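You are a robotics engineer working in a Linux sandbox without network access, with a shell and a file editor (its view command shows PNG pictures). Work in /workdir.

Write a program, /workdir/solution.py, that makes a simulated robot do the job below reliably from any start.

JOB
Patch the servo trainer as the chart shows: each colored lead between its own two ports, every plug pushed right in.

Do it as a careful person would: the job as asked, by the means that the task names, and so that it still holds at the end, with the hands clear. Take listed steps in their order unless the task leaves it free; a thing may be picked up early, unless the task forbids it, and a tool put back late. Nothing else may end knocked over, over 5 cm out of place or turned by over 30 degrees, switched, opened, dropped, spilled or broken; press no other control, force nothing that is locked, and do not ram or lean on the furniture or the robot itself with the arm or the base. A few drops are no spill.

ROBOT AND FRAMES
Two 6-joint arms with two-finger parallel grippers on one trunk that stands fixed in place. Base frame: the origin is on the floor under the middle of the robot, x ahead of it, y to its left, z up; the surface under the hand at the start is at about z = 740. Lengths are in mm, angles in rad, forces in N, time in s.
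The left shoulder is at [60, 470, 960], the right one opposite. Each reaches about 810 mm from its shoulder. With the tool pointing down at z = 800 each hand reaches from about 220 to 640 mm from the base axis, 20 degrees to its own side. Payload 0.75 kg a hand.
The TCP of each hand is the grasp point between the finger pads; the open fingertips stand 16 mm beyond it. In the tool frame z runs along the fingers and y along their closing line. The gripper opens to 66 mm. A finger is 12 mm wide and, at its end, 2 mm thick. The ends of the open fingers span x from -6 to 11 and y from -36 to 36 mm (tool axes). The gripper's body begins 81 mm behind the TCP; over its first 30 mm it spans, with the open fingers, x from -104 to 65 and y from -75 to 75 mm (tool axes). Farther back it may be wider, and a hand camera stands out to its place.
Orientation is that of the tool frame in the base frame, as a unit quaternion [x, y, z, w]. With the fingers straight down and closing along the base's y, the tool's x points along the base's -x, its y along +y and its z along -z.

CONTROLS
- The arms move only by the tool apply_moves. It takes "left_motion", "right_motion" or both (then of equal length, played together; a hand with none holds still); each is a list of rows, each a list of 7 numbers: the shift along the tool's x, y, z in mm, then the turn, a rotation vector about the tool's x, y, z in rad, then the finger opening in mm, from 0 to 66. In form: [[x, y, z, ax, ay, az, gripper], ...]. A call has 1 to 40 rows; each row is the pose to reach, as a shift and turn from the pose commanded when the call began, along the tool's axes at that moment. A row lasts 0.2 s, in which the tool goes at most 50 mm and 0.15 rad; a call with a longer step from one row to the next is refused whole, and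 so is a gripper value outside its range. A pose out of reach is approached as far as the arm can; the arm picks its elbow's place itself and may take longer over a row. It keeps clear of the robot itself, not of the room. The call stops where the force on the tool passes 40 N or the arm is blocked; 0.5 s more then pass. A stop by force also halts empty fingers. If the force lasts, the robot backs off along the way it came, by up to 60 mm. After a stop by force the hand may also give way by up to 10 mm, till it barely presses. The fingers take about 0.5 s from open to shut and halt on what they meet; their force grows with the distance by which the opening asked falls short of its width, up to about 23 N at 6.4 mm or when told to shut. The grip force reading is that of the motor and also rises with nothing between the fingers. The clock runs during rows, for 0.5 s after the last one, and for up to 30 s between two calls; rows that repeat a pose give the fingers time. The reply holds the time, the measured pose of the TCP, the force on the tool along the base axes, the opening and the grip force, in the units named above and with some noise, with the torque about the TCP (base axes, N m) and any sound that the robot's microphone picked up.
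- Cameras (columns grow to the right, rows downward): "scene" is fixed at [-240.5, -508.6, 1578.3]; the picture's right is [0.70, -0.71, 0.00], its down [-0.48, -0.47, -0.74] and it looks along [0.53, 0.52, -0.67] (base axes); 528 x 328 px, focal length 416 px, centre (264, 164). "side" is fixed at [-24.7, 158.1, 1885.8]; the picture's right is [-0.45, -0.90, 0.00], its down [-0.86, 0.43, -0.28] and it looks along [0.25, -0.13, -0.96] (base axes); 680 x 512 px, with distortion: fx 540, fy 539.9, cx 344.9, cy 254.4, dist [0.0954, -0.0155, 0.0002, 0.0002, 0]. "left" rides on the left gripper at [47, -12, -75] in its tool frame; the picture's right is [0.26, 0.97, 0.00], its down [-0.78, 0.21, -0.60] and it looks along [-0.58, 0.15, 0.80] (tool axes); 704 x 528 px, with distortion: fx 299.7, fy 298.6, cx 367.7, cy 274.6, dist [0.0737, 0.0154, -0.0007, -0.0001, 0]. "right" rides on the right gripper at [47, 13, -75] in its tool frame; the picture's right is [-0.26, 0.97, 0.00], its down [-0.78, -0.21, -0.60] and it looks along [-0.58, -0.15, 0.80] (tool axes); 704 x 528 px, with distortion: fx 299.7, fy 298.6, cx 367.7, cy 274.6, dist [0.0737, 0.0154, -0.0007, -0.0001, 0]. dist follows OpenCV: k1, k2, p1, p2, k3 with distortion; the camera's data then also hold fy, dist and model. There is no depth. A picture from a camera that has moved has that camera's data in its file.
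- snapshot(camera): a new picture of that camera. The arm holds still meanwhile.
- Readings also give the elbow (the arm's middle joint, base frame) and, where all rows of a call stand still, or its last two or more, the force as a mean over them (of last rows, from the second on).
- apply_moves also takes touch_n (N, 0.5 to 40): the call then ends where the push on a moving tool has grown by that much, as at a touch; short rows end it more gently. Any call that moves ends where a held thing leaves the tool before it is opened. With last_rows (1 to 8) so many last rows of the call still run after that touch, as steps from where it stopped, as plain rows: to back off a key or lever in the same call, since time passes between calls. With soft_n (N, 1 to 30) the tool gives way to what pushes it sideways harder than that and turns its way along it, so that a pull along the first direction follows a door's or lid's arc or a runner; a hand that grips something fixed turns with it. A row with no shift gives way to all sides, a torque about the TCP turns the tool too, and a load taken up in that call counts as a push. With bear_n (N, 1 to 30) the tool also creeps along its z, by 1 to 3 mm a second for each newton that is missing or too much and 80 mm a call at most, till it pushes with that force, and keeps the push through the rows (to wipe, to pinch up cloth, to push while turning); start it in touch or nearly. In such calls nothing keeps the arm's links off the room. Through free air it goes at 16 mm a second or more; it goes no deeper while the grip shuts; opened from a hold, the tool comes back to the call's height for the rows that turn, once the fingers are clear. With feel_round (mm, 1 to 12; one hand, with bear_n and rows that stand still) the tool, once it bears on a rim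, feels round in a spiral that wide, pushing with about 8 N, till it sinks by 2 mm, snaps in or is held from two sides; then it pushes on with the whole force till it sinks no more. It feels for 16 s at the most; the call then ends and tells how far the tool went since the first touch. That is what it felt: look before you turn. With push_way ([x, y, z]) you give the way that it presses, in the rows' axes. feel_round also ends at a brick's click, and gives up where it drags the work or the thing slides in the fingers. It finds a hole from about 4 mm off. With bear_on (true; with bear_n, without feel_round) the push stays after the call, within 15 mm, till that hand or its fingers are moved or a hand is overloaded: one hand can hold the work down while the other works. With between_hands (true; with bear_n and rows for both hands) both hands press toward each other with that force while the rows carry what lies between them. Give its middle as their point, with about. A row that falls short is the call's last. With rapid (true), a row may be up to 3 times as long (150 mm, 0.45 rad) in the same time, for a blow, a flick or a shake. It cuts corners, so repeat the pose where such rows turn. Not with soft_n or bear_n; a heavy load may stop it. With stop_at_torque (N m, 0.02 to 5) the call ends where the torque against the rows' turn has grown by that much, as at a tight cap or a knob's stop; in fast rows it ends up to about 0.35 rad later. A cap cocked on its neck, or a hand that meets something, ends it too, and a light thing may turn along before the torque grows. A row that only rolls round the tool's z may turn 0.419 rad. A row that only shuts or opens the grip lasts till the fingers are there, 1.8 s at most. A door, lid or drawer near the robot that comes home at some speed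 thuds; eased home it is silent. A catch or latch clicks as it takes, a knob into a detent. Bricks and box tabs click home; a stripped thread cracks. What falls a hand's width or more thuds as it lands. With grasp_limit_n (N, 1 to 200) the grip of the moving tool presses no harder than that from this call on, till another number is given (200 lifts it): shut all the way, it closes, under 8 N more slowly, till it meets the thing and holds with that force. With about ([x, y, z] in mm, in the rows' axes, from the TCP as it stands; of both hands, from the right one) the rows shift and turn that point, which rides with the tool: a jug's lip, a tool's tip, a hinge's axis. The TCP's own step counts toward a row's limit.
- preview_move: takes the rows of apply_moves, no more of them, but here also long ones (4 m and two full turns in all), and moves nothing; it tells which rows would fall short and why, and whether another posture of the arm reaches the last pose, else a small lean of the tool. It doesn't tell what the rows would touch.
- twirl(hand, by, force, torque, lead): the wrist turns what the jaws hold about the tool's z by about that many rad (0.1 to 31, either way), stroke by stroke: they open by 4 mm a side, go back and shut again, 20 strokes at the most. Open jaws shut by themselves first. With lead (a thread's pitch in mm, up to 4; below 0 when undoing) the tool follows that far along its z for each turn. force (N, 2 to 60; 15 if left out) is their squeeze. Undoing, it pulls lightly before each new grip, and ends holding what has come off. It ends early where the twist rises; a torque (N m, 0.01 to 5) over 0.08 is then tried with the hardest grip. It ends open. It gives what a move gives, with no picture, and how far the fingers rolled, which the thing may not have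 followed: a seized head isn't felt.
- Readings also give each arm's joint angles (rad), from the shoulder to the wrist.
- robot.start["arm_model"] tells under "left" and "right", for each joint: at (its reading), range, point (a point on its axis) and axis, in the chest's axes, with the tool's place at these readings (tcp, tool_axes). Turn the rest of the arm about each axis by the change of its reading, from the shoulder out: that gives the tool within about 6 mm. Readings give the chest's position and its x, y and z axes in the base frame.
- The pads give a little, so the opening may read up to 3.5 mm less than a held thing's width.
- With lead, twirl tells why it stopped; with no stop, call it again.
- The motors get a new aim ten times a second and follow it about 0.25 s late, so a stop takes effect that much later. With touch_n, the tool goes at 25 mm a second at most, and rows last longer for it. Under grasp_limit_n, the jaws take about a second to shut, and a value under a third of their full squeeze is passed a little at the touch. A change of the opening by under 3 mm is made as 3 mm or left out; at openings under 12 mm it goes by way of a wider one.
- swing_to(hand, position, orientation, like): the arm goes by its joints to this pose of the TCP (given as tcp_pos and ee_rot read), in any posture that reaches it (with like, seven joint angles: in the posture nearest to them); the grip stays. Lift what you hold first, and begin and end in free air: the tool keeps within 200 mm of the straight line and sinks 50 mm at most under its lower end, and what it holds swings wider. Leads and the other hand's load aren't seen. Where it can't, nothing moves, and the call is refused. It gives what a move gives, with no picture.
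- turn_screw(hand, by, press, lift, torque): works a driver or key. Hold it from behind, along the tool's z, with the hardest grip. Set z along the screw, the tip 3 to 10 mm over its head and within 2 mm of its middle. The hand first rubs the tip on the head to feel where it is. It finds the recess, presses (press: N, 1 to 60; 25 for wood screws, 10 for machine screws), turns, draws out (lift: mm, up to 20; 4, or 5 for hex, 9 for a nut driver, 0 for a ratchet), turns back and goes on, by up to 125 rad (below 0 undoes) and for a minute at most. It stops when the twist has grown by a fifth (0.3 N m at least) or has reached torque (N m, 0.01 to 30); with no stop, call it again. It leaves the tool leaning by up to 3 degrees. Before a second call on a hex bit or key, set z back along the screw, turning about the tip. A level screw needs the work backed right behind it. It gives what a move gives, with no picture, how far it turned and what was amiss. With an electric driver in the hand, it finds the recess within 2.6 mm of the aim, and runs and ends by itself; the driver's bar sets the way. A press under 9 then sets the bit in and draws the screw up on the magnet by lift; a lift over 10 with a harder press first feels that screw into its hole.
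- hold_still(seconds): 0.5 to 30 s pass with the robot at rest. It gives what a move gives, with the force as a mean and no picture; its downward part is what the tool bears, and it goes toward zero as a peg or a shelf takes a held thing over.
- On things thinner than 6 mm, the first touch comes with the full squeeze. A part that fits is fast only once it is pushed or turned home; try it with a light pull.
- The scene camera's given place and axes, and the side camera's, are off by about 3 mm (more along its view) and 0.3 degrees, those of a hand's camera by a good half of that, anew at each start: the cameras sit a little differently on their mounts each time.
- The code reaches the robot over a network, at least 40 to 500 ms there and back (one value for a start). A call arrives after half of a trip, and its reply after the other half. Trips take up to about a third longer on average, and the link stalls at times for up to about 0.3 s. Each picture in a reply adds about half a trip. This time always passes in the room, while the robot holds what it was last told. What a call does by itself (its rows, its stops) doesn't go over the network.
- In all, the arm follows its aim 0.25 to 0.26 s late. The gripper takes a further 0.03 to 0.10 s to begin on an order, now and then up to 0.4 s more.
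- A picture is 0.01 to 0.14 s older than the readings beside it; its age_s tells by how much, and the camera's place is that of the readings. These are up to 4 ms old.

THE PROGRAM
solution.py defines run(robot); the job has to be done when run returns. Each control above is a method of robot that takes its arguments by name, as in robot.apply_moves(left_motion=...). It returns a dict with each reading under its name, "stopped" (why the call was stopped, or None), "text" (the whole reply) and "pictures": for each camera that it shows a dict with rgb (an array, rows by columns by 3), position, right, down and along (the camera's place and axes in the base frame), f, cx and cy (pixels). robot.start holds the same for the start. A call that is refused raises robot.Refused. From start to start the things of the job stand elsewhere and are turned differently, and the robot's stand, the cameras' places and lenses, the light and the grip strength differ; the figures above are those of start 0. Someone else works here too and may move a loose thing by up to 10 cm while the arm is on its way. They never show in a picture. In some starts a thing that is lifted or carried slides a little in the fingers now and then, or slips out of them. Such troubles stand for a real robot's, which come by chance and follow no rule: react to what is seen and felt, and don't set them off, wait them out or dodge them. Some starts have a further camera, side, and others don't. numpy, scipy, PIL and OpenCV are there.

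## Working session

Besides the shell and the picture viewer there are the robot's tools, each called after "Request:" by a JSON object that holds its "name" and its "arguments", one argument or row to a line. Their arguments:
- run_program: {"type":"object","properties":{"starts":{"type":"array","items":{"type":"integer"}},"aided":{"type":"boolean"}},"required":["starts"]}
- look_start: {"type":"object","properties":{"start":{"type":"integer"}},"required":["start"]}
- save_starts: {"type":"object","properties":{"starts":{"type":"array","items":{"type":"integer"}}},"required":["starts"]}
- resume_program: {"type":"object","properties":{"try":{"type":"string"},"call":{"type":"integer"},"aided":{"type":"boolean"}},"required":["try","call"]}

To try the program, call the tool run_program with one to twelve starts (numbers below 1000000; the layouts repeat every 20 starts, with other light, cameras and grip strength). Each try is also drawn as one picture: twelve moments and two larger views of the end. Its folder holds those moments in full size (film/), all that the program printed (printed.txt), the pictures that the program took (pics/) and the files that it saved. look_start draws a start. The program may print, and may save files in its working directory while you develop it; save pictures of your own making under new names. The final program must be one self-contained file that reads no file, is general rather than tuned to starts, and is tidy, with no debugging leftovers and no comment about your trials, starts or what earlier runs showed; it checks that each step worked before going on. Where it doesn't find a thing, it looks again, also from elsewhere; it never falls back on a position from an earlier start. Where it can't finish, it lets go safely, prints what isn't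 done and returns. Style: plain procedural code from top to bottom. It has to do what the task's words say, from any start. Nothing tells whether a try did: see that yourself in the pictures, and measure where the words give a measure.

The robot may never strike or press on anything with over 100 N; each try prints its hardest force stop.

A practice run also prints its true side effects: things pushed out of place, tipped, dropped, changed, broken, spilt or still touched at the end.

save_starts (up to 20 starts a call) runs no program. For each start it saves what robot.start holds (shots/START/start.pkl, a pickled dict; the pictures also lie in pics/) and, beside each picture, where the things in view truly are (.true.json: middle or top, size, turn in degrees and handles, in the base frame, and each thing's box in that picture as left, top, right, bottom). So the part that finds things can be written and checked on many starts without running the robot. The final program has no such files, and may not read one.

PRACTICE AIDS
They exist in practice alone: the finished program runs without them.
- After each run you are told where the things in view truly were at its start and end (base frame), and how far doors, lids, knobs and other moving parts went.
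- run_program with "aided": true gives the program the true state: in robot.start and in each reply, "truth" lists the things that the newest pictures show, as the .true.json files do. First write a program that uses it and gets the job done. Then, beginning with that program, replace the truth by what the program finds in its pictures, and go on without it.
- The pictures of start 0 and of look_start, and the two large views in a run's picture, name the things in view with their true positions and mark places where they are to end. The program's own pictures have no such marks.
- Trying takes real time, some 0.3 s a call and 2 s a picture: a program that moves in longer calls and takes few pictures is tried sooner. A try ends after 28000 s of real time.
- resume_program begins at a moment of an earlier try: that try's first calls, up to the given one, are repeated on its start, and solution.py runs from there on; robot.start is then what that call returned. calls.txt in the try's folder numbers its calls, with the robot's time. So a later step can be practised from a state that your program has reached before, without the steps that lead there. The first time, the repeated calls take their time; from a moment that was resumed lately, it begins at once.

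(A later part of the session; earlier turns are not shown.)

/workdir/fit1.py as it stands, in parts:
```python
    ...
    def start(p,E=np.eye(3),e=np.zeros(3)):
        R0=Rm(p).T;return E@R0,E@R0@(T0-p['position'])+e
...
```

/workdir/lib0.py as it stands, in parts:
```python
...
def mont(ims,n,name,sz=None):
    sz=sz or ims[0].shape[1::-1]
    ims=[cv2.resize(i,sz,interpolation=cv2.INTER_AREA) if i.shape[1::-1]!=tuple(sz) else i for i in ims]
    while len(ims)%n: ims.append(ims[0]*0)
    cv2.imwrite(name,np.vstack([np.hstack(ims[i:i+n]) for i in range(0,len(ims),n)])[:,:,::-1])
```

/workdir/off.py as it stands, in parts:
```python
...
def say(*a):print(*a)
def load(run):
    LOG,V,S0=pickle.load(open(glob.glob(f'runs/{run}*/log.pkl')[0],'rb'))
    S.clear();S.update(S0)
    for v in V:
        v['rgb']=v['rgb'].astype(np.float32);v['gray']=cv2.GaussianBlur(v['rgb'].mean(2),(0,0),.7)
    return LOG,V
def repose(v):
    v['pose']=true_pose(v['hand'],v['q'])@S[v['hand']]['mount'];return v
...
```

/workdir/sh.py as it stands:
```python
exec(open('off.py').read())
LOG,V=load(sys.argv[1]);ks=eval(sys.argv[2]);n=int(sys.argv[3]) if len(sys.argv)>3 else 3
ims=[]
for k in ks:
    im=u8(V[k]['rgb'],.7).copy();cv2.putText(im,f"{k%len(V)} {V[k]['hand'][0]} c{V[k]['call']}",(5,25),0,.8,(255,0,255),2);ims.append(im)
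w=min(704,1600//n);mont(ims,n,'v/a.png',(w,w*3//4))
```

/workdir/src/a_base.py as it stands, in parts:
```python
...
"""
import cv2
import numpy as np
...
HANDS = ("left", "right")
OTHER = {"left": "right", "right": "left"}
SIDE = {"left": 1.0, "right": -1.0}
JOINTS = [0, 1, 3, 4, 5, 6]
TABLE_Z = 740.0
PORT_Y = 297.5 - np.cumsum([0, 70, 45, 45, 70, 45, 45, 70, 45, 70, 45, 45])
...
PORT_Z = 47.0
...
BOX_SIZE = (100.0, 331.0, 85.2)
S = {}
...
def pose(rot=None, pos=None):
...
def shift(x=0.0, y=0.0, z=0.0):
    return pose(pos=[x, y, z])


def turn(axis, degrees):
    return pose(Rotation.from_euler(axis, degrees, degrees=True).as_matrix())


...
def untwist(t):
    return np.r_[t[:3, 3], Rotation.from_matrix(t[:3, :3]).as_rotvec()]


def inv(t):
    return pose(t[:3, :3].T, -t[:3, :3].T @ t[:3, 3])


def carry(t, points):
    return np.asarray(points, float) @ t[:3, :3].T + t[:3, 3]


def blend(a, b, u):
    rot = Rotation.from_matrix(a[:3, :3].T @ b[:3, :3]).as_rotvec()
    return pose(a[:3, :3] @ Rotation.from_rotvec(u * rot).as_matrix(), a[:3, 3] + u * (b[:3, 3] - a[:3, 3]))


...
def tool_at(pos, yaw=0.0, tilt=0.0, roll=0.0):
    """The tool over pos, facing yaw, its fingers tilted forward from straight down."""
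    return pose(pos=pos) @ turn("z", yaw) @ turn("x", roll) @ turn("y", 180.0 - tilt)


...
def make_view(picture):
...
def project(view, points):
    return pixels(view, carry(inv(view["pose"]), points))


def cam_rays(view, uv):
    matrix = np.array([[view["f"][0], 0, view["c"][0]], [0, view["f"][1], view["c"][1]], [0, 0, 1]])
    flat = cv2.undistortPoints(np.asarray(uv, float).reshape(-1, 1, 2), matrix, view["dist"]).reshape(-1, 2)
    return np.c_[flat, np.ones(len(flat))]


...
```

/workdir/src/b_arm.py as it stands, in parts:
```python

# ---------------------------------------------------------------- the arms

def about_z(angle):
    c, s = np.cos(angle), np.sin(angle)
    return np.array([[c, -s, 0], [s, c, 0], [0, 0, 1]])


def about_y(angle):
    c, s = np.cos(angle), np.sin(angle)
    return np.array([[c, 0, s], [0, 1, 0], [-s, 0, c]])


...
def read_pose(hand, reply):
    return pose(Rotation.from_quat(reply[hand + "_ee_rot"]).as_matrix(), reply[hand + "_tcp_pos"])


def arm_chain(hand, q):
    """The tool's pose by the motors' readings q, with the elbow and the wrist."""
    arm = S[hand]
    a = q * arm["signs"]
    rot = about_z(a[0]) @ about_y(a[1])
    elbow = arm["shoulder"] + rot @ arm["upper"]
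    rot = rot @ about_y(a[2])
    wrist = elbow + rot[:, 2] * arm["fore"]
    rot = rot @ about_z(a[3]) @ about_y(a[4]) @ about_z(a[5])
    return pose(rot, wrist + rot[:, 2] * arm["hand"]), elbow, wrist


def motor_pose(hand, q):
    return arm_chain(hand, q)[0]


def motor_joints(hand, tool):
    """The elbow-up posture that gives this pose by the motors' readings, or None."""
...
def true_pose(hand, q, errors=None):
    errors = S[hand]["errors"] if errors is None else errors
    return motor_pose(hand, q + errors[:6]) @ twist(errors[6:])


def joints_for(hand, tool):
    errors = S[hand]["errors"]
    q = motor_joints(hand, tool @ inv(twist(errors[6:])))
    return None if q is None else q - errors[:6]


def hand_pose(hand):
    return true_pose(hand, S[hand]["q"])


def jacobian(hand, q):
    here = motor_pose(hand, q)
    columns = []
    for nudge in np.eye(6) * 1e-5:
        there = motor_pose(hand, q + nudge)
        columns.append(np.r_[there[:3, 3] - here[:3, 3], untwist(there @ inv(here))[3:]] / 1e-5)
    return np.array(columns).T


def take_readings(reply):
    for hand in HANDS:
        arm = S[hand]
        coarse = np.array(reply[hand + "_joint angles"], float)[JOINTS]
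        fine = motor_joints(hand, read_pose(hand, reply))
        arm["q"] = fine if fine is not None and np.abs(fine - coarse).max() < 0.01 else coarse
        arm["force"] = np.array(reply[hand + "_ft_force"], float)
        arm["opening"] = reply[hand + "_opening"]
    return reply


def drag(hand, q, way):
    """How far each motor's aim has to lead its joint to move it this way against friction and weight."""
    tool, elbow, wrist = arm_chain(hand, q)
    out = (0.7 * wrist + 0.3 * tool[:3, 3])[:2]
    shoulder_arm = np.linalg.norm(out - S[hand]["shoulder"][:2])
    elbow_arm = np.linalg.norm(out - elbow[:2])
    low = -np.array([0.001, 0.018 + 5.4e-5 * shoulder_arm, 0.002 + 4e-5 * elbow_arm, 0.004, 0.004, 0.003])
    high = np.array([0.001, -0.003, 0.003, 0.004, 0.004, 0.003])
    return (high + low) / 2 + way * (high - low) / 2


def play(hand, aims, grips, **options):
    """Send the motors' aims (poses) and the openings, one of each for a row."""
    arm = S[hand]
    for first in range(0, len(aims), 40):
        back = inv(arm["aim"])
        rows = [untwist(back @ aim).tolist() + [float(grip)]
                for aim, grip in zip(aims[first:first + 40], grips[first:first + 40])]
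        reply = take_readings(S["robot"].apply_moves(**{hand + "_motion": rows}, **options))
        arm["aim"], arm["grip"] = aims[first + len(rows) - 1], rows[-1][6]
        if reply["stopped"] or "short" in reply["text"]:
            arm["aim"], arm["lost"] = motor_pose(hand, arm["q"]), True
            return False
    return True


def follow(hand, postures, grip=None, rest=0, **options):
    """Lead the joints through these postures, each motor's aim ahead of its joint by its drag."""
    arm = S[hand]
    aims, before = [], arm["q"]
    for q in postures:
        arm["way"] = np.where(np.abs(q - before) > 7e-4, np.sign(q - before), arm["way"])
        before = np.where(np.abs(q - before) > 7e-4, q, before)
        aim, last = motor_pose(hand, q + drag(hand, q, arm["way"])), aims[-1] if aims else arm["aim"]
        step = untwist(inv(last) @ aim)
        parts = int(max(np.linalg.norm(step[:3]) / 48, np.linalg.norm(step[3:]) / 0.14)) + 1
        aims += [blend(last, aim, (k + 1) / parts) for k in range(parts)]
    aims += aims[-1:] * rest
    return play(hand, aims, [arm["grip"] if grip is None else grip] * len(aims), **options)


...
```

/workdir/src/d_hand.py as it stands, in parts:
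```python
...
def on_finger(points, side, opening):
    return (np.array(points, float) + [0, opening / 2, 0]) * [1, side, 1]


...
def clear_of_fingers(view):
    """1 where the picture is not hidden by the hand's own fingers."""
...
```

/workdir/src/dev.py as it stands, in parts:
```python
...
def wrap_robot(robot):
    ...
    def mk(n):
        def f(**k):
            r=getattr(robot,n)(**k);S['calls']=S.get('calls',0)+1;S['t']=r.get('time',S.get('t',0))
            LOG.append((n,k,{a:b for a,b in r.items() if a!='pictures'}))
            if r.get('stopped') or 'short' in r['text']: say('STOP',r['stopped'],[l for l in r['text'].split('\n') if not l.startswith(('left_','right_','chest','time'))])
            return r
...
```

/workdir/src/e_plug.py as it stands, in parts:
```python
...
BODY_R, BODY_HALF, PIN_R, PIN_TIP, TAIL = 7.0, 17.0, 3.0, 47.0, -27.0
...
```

Request:
{"name": "run_program", "arguments": {
  "starts": [5]
}}

```text
start 5: the program ran to its end; ended at 28 s after 50 calls; force stops 0; side effects: none; picture: runs/011_start5/film.png
truly, at the start (base frame, mm): red lead middle [217.0, 160.0, 743.0]; red plug middle [213.0, 313.0, 747.0], turned 172.0 degrees; red plug middle [219.0, 7.0, 747.0], turned 11.0 degrees; yellow lead middle [369.0, -397.0, 743.0]; yellow plug middle [416.0, -252.0, 747.0], turned 153.0 degrees; yellow plug middle [324.0, -543.0, 747.0], turned 152.0 degrees; blue lead middle [235.0, -213.0, 743.0]; blue plug middle [253.0, -61.0, 747.0], turned 166.0 degrees; blue plug middle [224.0, -365.0, 747.0], turned 3.0 degrees; black lead middle [286.0, 184.0, 743.0]; black plug middle [286.0, 337.0, 747.0], turned 7.0 degrees; black plug middle [277.0, 31.0, 747.0], turned 170.0 degrees; green lead middle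 [371.0, -164.0, 743.0]; green plug middle [422.0, 94.0, 747.0], turned 159.0 degrees; green plug middle [322.0, -422.0, 747.0], turned 160.0 degrees; orange lead middle [360.0, 88.0, 743.0]
truly, at the end (base frame, mm): red lead middle [217.0, 160.0, 743.0]; red plug middle [213.0, 313.0, 747.0], turned 172.0 degrees; red plug middle [219.0, 7.0, 747.0], turned 11.0 degrees; yellow lead middle [369.0, -397.0, 743.0]; yellow plug middle [416.0, -252.0, 747.0], turned 153.0 degrees; yellow plug middle [324.0, -543.0, 747.0], turned 152.0 degrees; blue lead middle [235.0, -213.0, 743.0]; blue plug middle [253.0, -61.0, 747.0], turned 166.0 degrees; blue plug middle [224.0, -365.0, 747.0], turned 3.0 degrees; black lead middle [286.0, 184.0, 743.0]; black plug middle [286.0, 337.0, 747.0], turned 7.0 degrees; black plug middle [277.0, 31.0, 747.0], turned 170.0 degrees; green lead middle [371.0, -164.0, 743.0]; green plug middle [422.0, 94.0, 747.0], turned 159.0 degrees; green plug middle [322.0, -422.0, 747.0], turned 160.0 degrees; orange lead middle [360.0, 88.0, 743.0]
```

```bash
cd /workdir && cut -c8-200 runs/011*/log.txt; python -c "
import pickle
for n in range(0,20,3):print(pickle.load(open(f'shots/{n}/start.pkl','rb'))['chest position'])"
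```

```text
open 100 756 -90 0 -25 22 218.0 
open 100 756 -90 0 -25 66 218.0 
half 100 756 -90 0 -25 66 198.0 
half 60 756 -90 0 0 22 255.0 
half 60 756 -90 0 -10 22 208.0 
half 60 756 -90 0 -20 22 200.0 
half 60 756 -90 0 -35 22 193.0 
half 60 756 -90 20 0 22 255.0 
half 60 756 -90 20 -10 22 242.0 
half 60 756 -90 20 -20 22 210.0 
half 60 756 -90 20 -35 22 196.0 
half 380 756 90 0 0 22 255.0 
half 380 756 90 0 10 22 215.0 
half 380 756 90 0 20 22 200.0 
half 380 756 90 0 35 22 193.0 
half 380 756 90 20 0 22 255.0 
half 380 756 90 20 10 22 243.0 
half 380 756 90 20 20 22 208.0 
half 380 756 90 20 35 22 196.0 
half 380 756 -90 0 0 22 255.0 
half 380 756 -90 0 -10 22 213.0 
half 380 756 -90 0 -20 22 200.0 
half 380 756 -90 0 -35 22 193.0 
half 380 756 -90 20 0 22 255.0 
half 380 756 -90 20 -10 22 242.0 
half 380 756 -90 20 -20 22 215.0 
half 380 756 -90 20 -35 22 196.0 
z 60 756 0 0 0 22 239.0 
z 60 800 0 0 0 22 196.0 
z 60 830 0 0 0 22 191.0 
z 60 860 0 0 0 22 None every row is in reach
z 60 900 0 0 0 22 None every row is in reach
yaw 60 756 0 -20 0 22 190.0 
yaw 60 756 0 25 0 22 271.0 
yaw 60 756 -135 25 0 22 219.0 
yaw 60 756 -150 35 0 22 193.0 
yaw 60 756 -60 0 0 22 251.0 
z 380 756 0 0 0 22 240.0 
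z 380 800 0 0 0 22 196.0 
z 380 830 0 0 0 22 191.0 
z 380 860 0 0 0 22 171.0 
z 380 900 0 0 0 22 None every row is in reach
yaw 380 756 0 -20 0 22 186.0 
yaw 380 756 0 25 0 22 272.0 
yaw 380 756 -135 25 0 22 219.0 
yaw 380 756 -150 35 0 22 193.0 
yaw 380 756 -60 0 0 22 249.0 
[-0.1, 0.1, 959.8]
[0.2, 0.1, 959.9]
[0.1, 0.1, 960.1]
[-0.1, -0.1, 960.0]
[0.1, 0.1, 959.9]
[0.1, 0.0, 960.0]
[0.1, 0.0, 959.9]
```

```bash
cd /workdir && python sh.py 005 '[1,10,12,15]' 2
```

```text
(no output)
```

View /workdir/v/a.png

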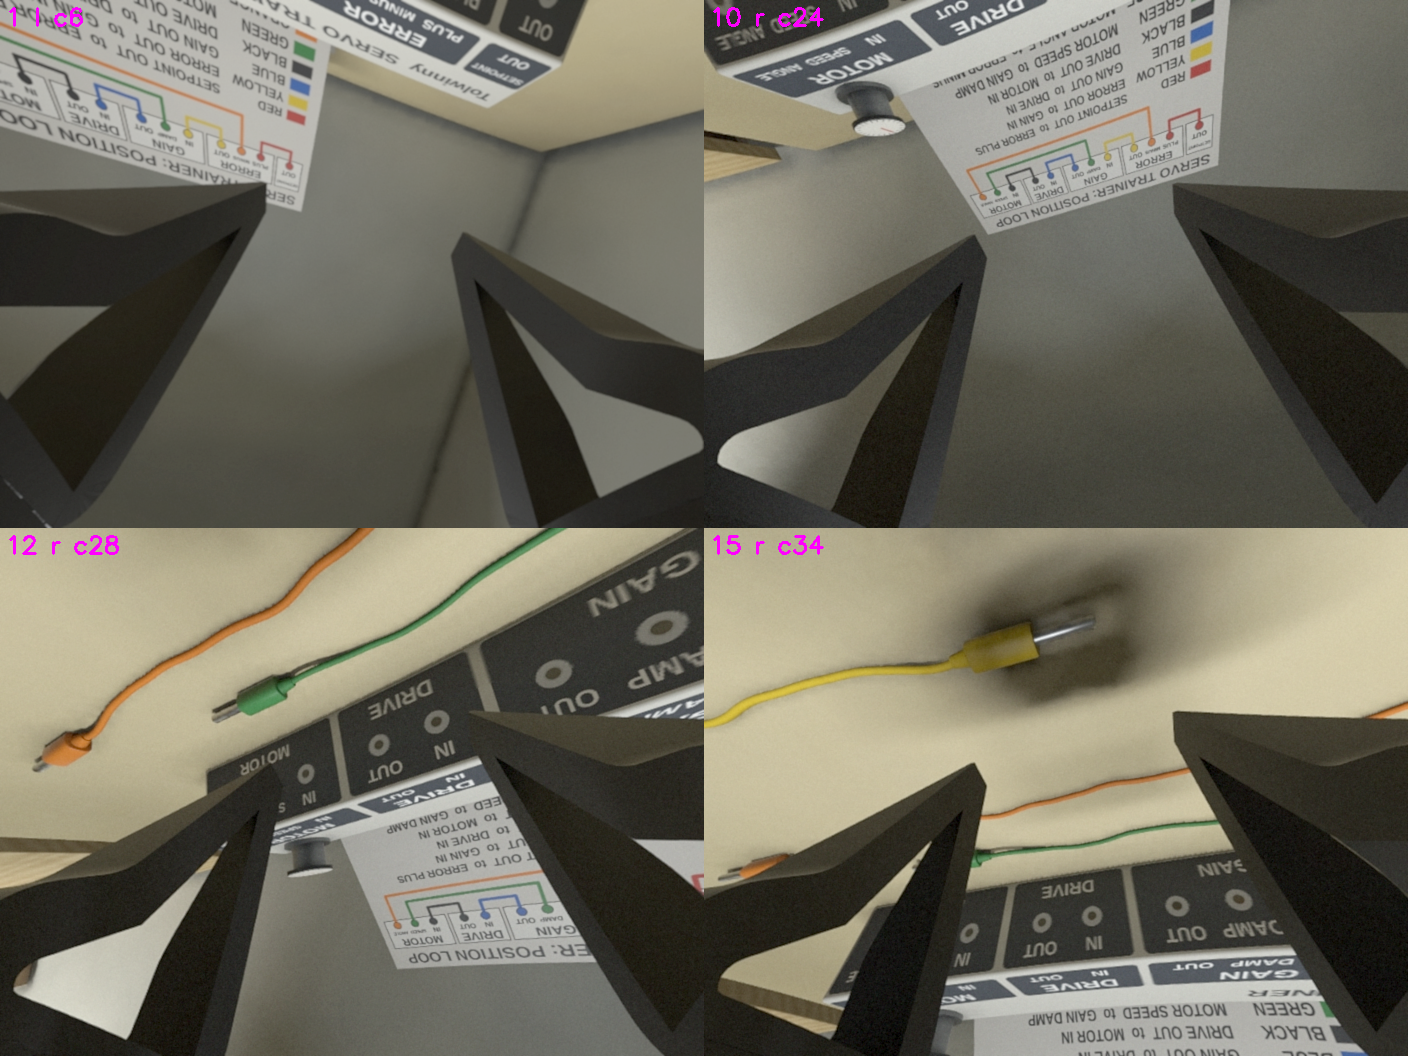

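```bash
cd /workdir && cat > t16.py <<'E'
exec(open('off.py').read())
LOG,V=load('005');S['trainer'][2,3]+=3
def tri(obs):
    A=np.zeros((3,3));b=np.zeros(3)
    for k,uv in obs:
        v=repose(V[k]);c=inv(S['trainer'])@v['pose'];d=c[:3,:3]@cam_rays(v,[uv])[0];d/=np.linalg.norm(d);M=np.eye(3)-np.outer(d,d);A+=M;b+=M@c[:3,3]
    p=np.linalg.solve(A,b);return p,[project(V[k],carry(S['trainer'],p))-uv for k,uv in obs]
print(tri([(10,(176,126)),(12,(310,344))]),tri([(10,(150,124)),(12,(287,345))]))
print('dots',tri([(10,(495,124)),(1,(289,165))]),tri([(10,(279,198)),(12,(397,398))]),'corner',tri([(10,(514,165)),(1,(301,210))]))
ims=[pickle.load(open(f'shots/{n}/start.pkl','rb'))['pictures']['scene']['rgb'] for n in range(20)]
mont([np.array(i) for i in ims],4,'v/a.png',(420,261))
E
python t16.py
```

```text
(array([  79.23, -273.55,  119.17]), [array([0.16, 0.05]), array([-0.13, -0.03])]) (array([  60.41, -288.22,  117.18]), [array([-0.67, -0.24]), array([0.48, 0.16])])
dots (array([241.11, 107.04, 201.81]), [array([-0.01, -0.06]), array([-0.01,  0.06])]) (array([ 253.38, -256.88,  204.73]), [array([-0.11,  0.01]), array([0.12, 0.01])]) corner (array([278.33, 137.52, 266.22]), [array([-0.19, -1.09]), array([-0.21,  1.01])])
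```

View /workdir/v/a.png

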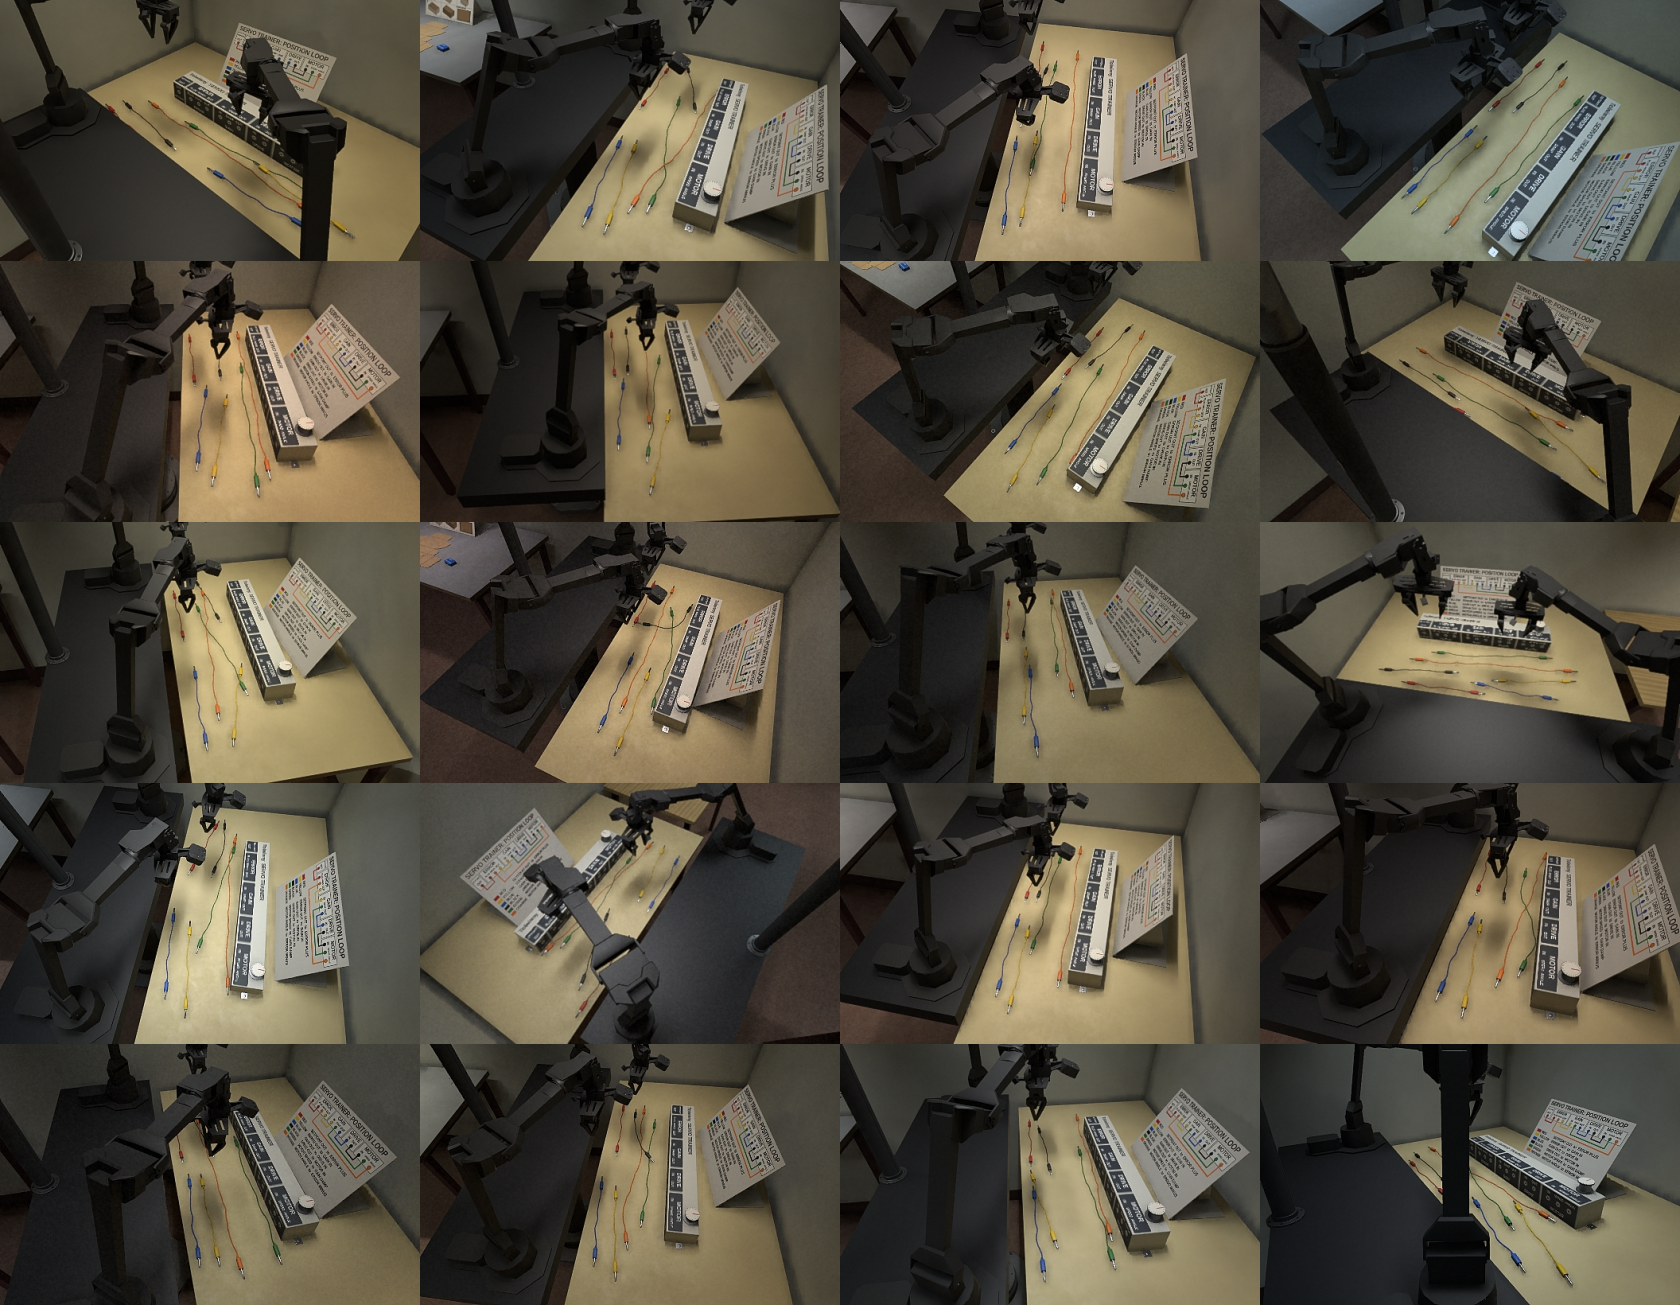

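```bash
cd /workdir && mkdir -p old && cp -r src old/src1 && mv src/x*.py old/ && python - <<'E'
s=open('src/b_arm.py').read()
a=s.index('def arm_chain');b=s.index('def motor_pose')
s=s[:a]+'''def arm_chain(hand, q):
    """The tool's pose by the motors' readings q, with each joint's axis and a point on it."""
    arm = S[hand]
    a = q * arm["signs"]
    upper = about_z(a[0]) @ about_y(a[1])
    fore = upper @ about_y(a[2]) @ about_z(a[3])
    rot = fore @ about_y(a[4]) @ about_z(a[5])
    elbow = arm["shoulder"] + upper @ arm["upper"]
    wrist = elbow + fore[:, 2] * arm["fore"]
    axes = np.array([[0, 0, 1], upper[:, 1], upper[:, 1], fore[:, 2], fore[:, 1], rot[:, 2]]) * arm["signs"][:, None]
    points = np.array([arm["shoulder"], arm["shoulder"], elbow, wrist, wrist, wrist])
    return pose(rot, wrist + rot[:, 2] * arm["hand"]), axes, points


'''+s[b:]
a=s.index('def jacobian');b=s.index('def take_readings')
s=s[:a]+'''def posture(hand, tool):
    """The joints for this true pose if they keep off their limits and singular postures, else None."""
    q = joints_for(hand, tool)
    low, high = S[hand]["range"].T
    if q is None or (q < low + 0.08).any() or (q > high - 0.08).any() or q[2] < 0.75 or abs(q[3]) > 2.0 or q[4] < 0.3:
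        return None
    return q


def strain(q):
    """How awkward a posture is: stretched, with a straight wrist, or rolled to the limit."""
    return 6 * max(1.25 - q[2], 0) + 8 * max(0.55 - q[4], 0) + 4 * max(abs(q[5]) - 2.7, 0)


def jacobian(hand, q):
    tool, axes, points = arm_chain(hand, q)
    return np.cross(axes, tool[:3, 3] - points).T


'''+s[b:]
a=s.index('def drag')
s=s[:a]+'''def drag(hand, q, way):
    """How far each motor's aim has to lead its joint to move it this way against friction and weight."""
    tool, _, points = arm_chain(hand, q)
    shoulder_arm, elbow_arm = np.linalg.norm((0.7 * points[3] + 0.3 * tool[:3, 3] - points[1:3])[:, :2], axis=1)
    low = -np.array([0.001, 0.018 + 5.4e-5 * shoulder_arm, 0.002 + 4e-5 * elbow_arm, 0.004, 0.004, 0.003])
    high = np.array([0.001, -0.003, 0.003, 0.004, 0.004, 0.003])
    return (high + low) / 2 + way * (high - low) / 2


def swing(hand, q):
    """Go by the joints; this also makes the motors' aim known."""
    arm = S[hand]
    aim = motor_pose(hand, q + drag(hand, q, 0))
    like = np.zeros(7)
    like[JOINTS] = q
    try:
        reply = S["robot"].swing_to(hand=hand, position=aim[:3, 3].tolist(), like=like.tolist(),
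                                    orientation=Rotation.from_matrix(aim[:3, :3]).as_quat().tolist())
    except S["robot"].Refused as refusal:
        say("swing refused", refusal)  #D
        return False
    take_readings(reply)
    arm["way"], arm["lost"] = np.zeros(6), bool(reply["stopped"])
    arm["aim"] = motor_pose(hand, arm["q"]) if arm["lost"] else aim
    return not arm["lost"]


def play(hand, aims, grip, **options):
    """Send the motors' aims, a pose for each row; False if the arm was stopped or fell short."""
    arm = S[hand]
    for first in range(0, len(aims), 40):
        back, part = inv(arm["aim"]), aims[first:first + 40]
        rows = [untwist(back @ aim).tolist() + [float(grip)] for aim in part]
        reply = take_readings(S["robot"].apply_moves(**{hand + "_motion": rows}, **options))
        arm["aim"], arm["grip"] = part[-1], grip
        if reply["stopped"] or "short" in reply["text"]:
            arm["aim"], arm["lost"] = motor_pose(hand, arm["q"]), True
            return False
    return True


def follow(hand, postures, grip=None, rest=1, push=(0, 0, 0)):
    """Lead the joints through these postures, each motor's aim ahead by its drag and by the push wanted."""
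    arm = S[hand]
    if any(q is None for q in postures):
        say("follow: out of reach")  #D
        return False
    if arm["lost"]:
        swing(hand, arm["q"])
    aims, before = [], arm["q"]
    for q in postures:
        moving = np.abs(q - before) > 7e-4
        arm["way"], before = np.where(moving, np.sign(q - before), arm["way"]), np.where(moving, q, before)
        aim = motor_pose(hand, q + drag(hand, q, arm["way"]) + jacobian(hand, q).T @ push / STIFFNESS)
        aims += line(aims[-1] if aims else arm["aim"], aim, 48, 0.14)
    return play(hand, aims + aims[-1:] * rest, arm["grip"] if grip is None else grip)


def line(start, goal, step, angle=0.1):
    change = untwist(inv(start) @ goal)
    count = int(max(np.linalg.norm(change[:3]) / step, np.linalg.norm(change[3:]) / angle)) + 1
    return [blend(start, goal, (k + 1) / count) for k in range(count)]


def go(hand, goal, step=10, **options):
    """Move the tool straight to a true pose nearby."""
    return follow(hand, [joints_for(hand, tool) for tool in line(hand_pose(hand), goal, step)], **options)


def set_grip(hand, opening):
    play(hand, [S[hand]["aim"]] * 4, opening)
    return S[hand]["opening"]


def look(hand):
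    """A picture of the hand's camera, placed where that camera truly is."""
    arm = S[hand]
    view = make_view(S["robot"].snapshot(camera=hand)["pictures"][hand])
    q = motor_joints(hand, view["pose"] @ inv(arm["nominal mount"]))
    if q is not None and np.abs(q - arm["q"]).max() < 0.1:
        arm["q"] = q
    view.update(hand=hand, q=arm["q"], opening=arm["opening"])
    return place_view(view)


def place_view(view):
    view["pose"] = true_pose(view["hand"], view["q"]) @ S[view["hand"]]["mount"]
    view["clear"] = clear_of_fingers(view)
    return view
'''
s=s.replace('''# ---------------------------------------------------------------- the arms
''','''# ---------------------------------------------------------------- the arms

STIFFNESS = np.array([150e3, 200e3, 260e3, 65e3, 190e3, 30e3])

''')
open('src/b_arm.py','w').write(s)
E
cat > src/f_route.py <<'E'


# ---------------------------------------------------------------- keeping clear

FINGER_SECTIONS = np.array([(-80, -26, 18, 7, 30), (-55, -31, 28, 7, 30), (-35, -22, 16, 5, 26), (0, -9, 10, 1.5, 10),
                            (16, -3, 7, 0, 2)])
HAND_BLOCKS = (((-40, -75, -110), (28, 75, -75)), ((35, -28, -100), (62, 28, -68)),
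               ((-118, -22, -140), (-40, 22, -85)), ((-40, -45, -200), (40, 45, -110)))
FIXTURES = (((0, -BOX_SIZE[1], -10), BOX_SIZE), ((52, -300, 0), (106, -247, 122)), ((135, -600, 0), (400, 600, 300)))
STAND_X, STAND_Z = 180.0, 840.0


def block_points(low, high, step):
    axes = [np.linspace(a, b, int((b - a) / step) + 2) for a, b in zip(low, high)]
    return np.stack(np.meshgrid(*axes), -1).reshape(-1, 3)


def finger_points():
    rows = []
    for z in np.linspace(-80, 16, 17):
        front, back, inner, outer = (np.interp(z, FINGER_SECTIONS[:, 0], column) for column in FINGER_SECTIONS.T[1:])
        rows += [(x, y, z) for x in np.linspace(front, back, 4) for y in (inner, outer)]
    return np.array(rows)


BODY_POINTS = np.concatenate([block_points(low, high, 15) for low, high in HAND_BLOCKS])
FINGER_POINTS = finger_points()


def box_distance(points, low, high):
    beyond = np.maximum(np.subtract(low, points), np.subtract(points, high))
    return (np.linalg.norm(np.maximum(beyond, 0), axis=1) + np.minimum(beyond.max(1), 0)).min(initial=50.0)


def plugged_box(port):
    return (TAIL - BODY_HALF - 4, PORT_Y[port] - 8, PORT_Z - 8), (0, PORT_Y[port] + 8, PORT_Z + 8)


def clearance(hand, q, opening, floor=-5.0):
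    """The hand's least distance from the trainer, the plugs in it and the stand, and its fingers' from floor."""
    fingers = np.r_[on_finger(FINGER_POINTS, 1, opening), on_finger(FINGER_POINTS, -1, opening)]
    points, tool = np.r_[fingers, BODY_POINTS], true_pose(hand, q)
    local = carry(inv(S["trainer"]) @ tool, points)
    gaps = [local[:len(fingers), 2].min() - floor, local[len(fingers):, 2].min() - 18]
    near = local[(local[:, 0] > -80) & (local[:, 2] < 320)]
    gaps += [box_distance(near, *box) for box in FIXTURES + tuple(plugged_box(port) for port in S["plugged"])]
    for frame in (tool, motor_pose(hand, q)):
        placed = carry(frame, points)
        gaps.append(np.maximum(placed[:, 0] - STAND_X, placed[:, 2] - STAND_Z).min())
    return min(gaps)


def route(hand, start, goal, lift, step):
    """Postures from start to goal: the wrist's joints turn evenly while the TCP goes over an arch of this height."""
    first, last = motor_pose(hand, start)[:3, 3], motor_pose(hand, goal)[:3, 3]
    turning = np.abs(goal - start)[3:].sum()
    count = int(max((np.linalg.norm(last - first) + 2 * lift) / step, turning / 0.14)) + 2
    q, path = start, []
    for u in np.arange(1, count) / count:
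        point = first + u * (last - first) + [0, 0, lift * np.sin(np.pi * u) ** 0.5]
        q = np.r_[q[:3], (start + u * (goal - start))[3:]]
        for _ in range(5):
            miss = point - motor_pose(hand, q)[:3, 3]
            jac = jacobian(hand, q)[:, :3]
            q[:3] += np.clip(np.linalg.solve(jac.T @ jac + 100 * np.eye(3), jac.T @ miss), -0.2, 0.2)
            q[2] = np.clip(q[2], 0.6, 2.9)
        path.append(q)
    return path + [goal]


def best_route(hand, start, goal, opening, step=40):
    """The lowest route that keeps clear, with its least clearance."""
    wanted = min(clearance(hand, start, opening, 20), clearance(hand, goal, opening, 20), 15) - 1
    best = None
    for lift in (0, 25, 60, 120, 180):
        path = route(hand, start, goal, lift, step)
        least = min(clearance(hand, q, opening, 20) for q in path)
        if best is None or least > best[1]:
            best = path, least
        if least >= wanted:
            break
    return best


def parking(hand):
    return joints_for(hand, tool_at([290, SIDE[hand] * 490, 1030], 0, 10))


def rise(hand):
    """Draw the hand straight up from wherever it is low."""
    here = hand_pose(hand)
    height = TABLE_Z + 110 - here[2, 3]
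    if height > 10:
        go(hand, shift(0, 0, height) @ here, 15, rest=0)


def travel(hand, goal, grip):
    """Take an empty hand to a posture, once the other hand is out of the way."""
    other = OTHER[hand]
    if np.abs(S[other]["q"] - parking(other)).max() > 0.2:
        rise(other)
        if not follow(other, best_route(other, S[other]["q"], parking(other), 66)[0], rest=0):
            swing(other, parking(other))
    for _ in range(2):
        path, least = best_route(hand, S[hand]["q"], goal, max(grip, S[hand]["opening"]))
        if least > 0 and follow(hand, path, grip):
            return True
        say("travel failed", least)  #D
        rise(hand)
        if not follow(hand, best_route(hand, S[hand]["q"], parking(hand), 66)[0], grip):
            swing(hand, parking(hand))
    return False


def look_at(point, distance, tilts=(-7, 8, 22), yaws=(0,), hands=HANDS):
    """A picture with this point of the trainer's frame in its clear part, from the handiest side, or None."""
    point = carry(S["trainer"], point)
    options = []
    for hand, share, tilt, yaw, roll in itertools.product(hands, (1.0, 0.8, 0.65), tilts, yaws, (0, 15, 30)):
        tool = tool_at(np.zeros(3), yaw, tilt, -SIDE[hand] * roll) @ turn("z", SIDE[hand] * 15)
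        tool[:3, 3] = point - carry(tool @ S[hand]["mount"], np.array([0, -0.51, 0.86]) * distance * share)
        q = posture(hand, tool)
        if q is not None:
            cost = strain(q) + 10 * (1 - share) + abs(tilt - tilts[0]) / 15 + roll / 15 + abs(yaw - yaws[0]) / 30
            options.append((cost + np.abs(q - S[hand]["q"])[:3].max(), hand, q))
    for _, hand, q in sorted(options, key=lambda option: option[0]):
        if clearance(hand, q, 66, 60) > 15:
            return look(hand) if travel(hand, q, 66) else None
    return None
E
sed -i 's/^import cv2$/import itertools\n\nimport cv2/' src/a_base.py
python - <<'E'
exec(open('off.py').read())
LOG,V=load('005')
import itertools
# consistency of look-derived and reply-derived poses
last=None;i=0
for n,k,r in LOG:
    if n!='snapshot':last=r
    else:
        v=V[i];i+=1;h=v['hand'];d=untwist(inv(read_pose(h,last))@motor_pose(h,v['q']));
        if i%2:print(h,d[:3],np.degrees(d[3:]))
S['plugged']={};q=S['left']['q'];t=time.time();print(clearance('left',q,13),time.time()-t);t=time.time();p=best_route('left',q,parking('left'),13);print(len(p[0]),p[1],time.time()-t)
print(tool_at([0,0,0],0,0,-15)[:3,2])
E
```

```text
left [ 0.25 -0.32 -0.5 ] [ 0.1  -0.03 -0.04]
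left [ 0.38 -0.64 -0.71] [ 0.09  0.06 -0.03]
left [ 1.1  -0.36 -0.48] [ 0.05  0.03 -0.02]
left [ 0.11 -0.03 -0.15] [ 0.06 -0.01  0.  ]
left [ 0.13  0.02 -0.25] [ 0.09  0.05 -0.04]
right [ 0.93 -0.22 -0.44] [-0.04  0.01 -0.  ]
right [ 0.62  0.25 -0.19] [-0.04  0.11  0.04]
right [ 0.21 -0.74 -0.19] [ 0.02  0.12 -0.02]
right [ 0.44 -0.12 -0.32] [0.   0.01 0.04]
left [ 0.06 -0.01  0.25] [-0.05  0.05 -0.14]
left [-1.46 -0.68  0.6 ] [ 0.17  0.08 -0.02]
right [ 0.33 -0.33 -0.54] [ 0.03  0.15 -0.07]
left [-1.54 -0.73  0.  ] [ 0.12  0.01 -0.03]
left [ 0.29  0.28 -0.12] [ 0.05  0.05 -0.04]
left [ 0.02 -0.1  -0.19] [ 0.04  0.03 -0.05]
45.608872387138234 0.0006008148193359375
20 35.02129694469134 0.019324541091918945
[ 0.   -0.26 -0.97]
```

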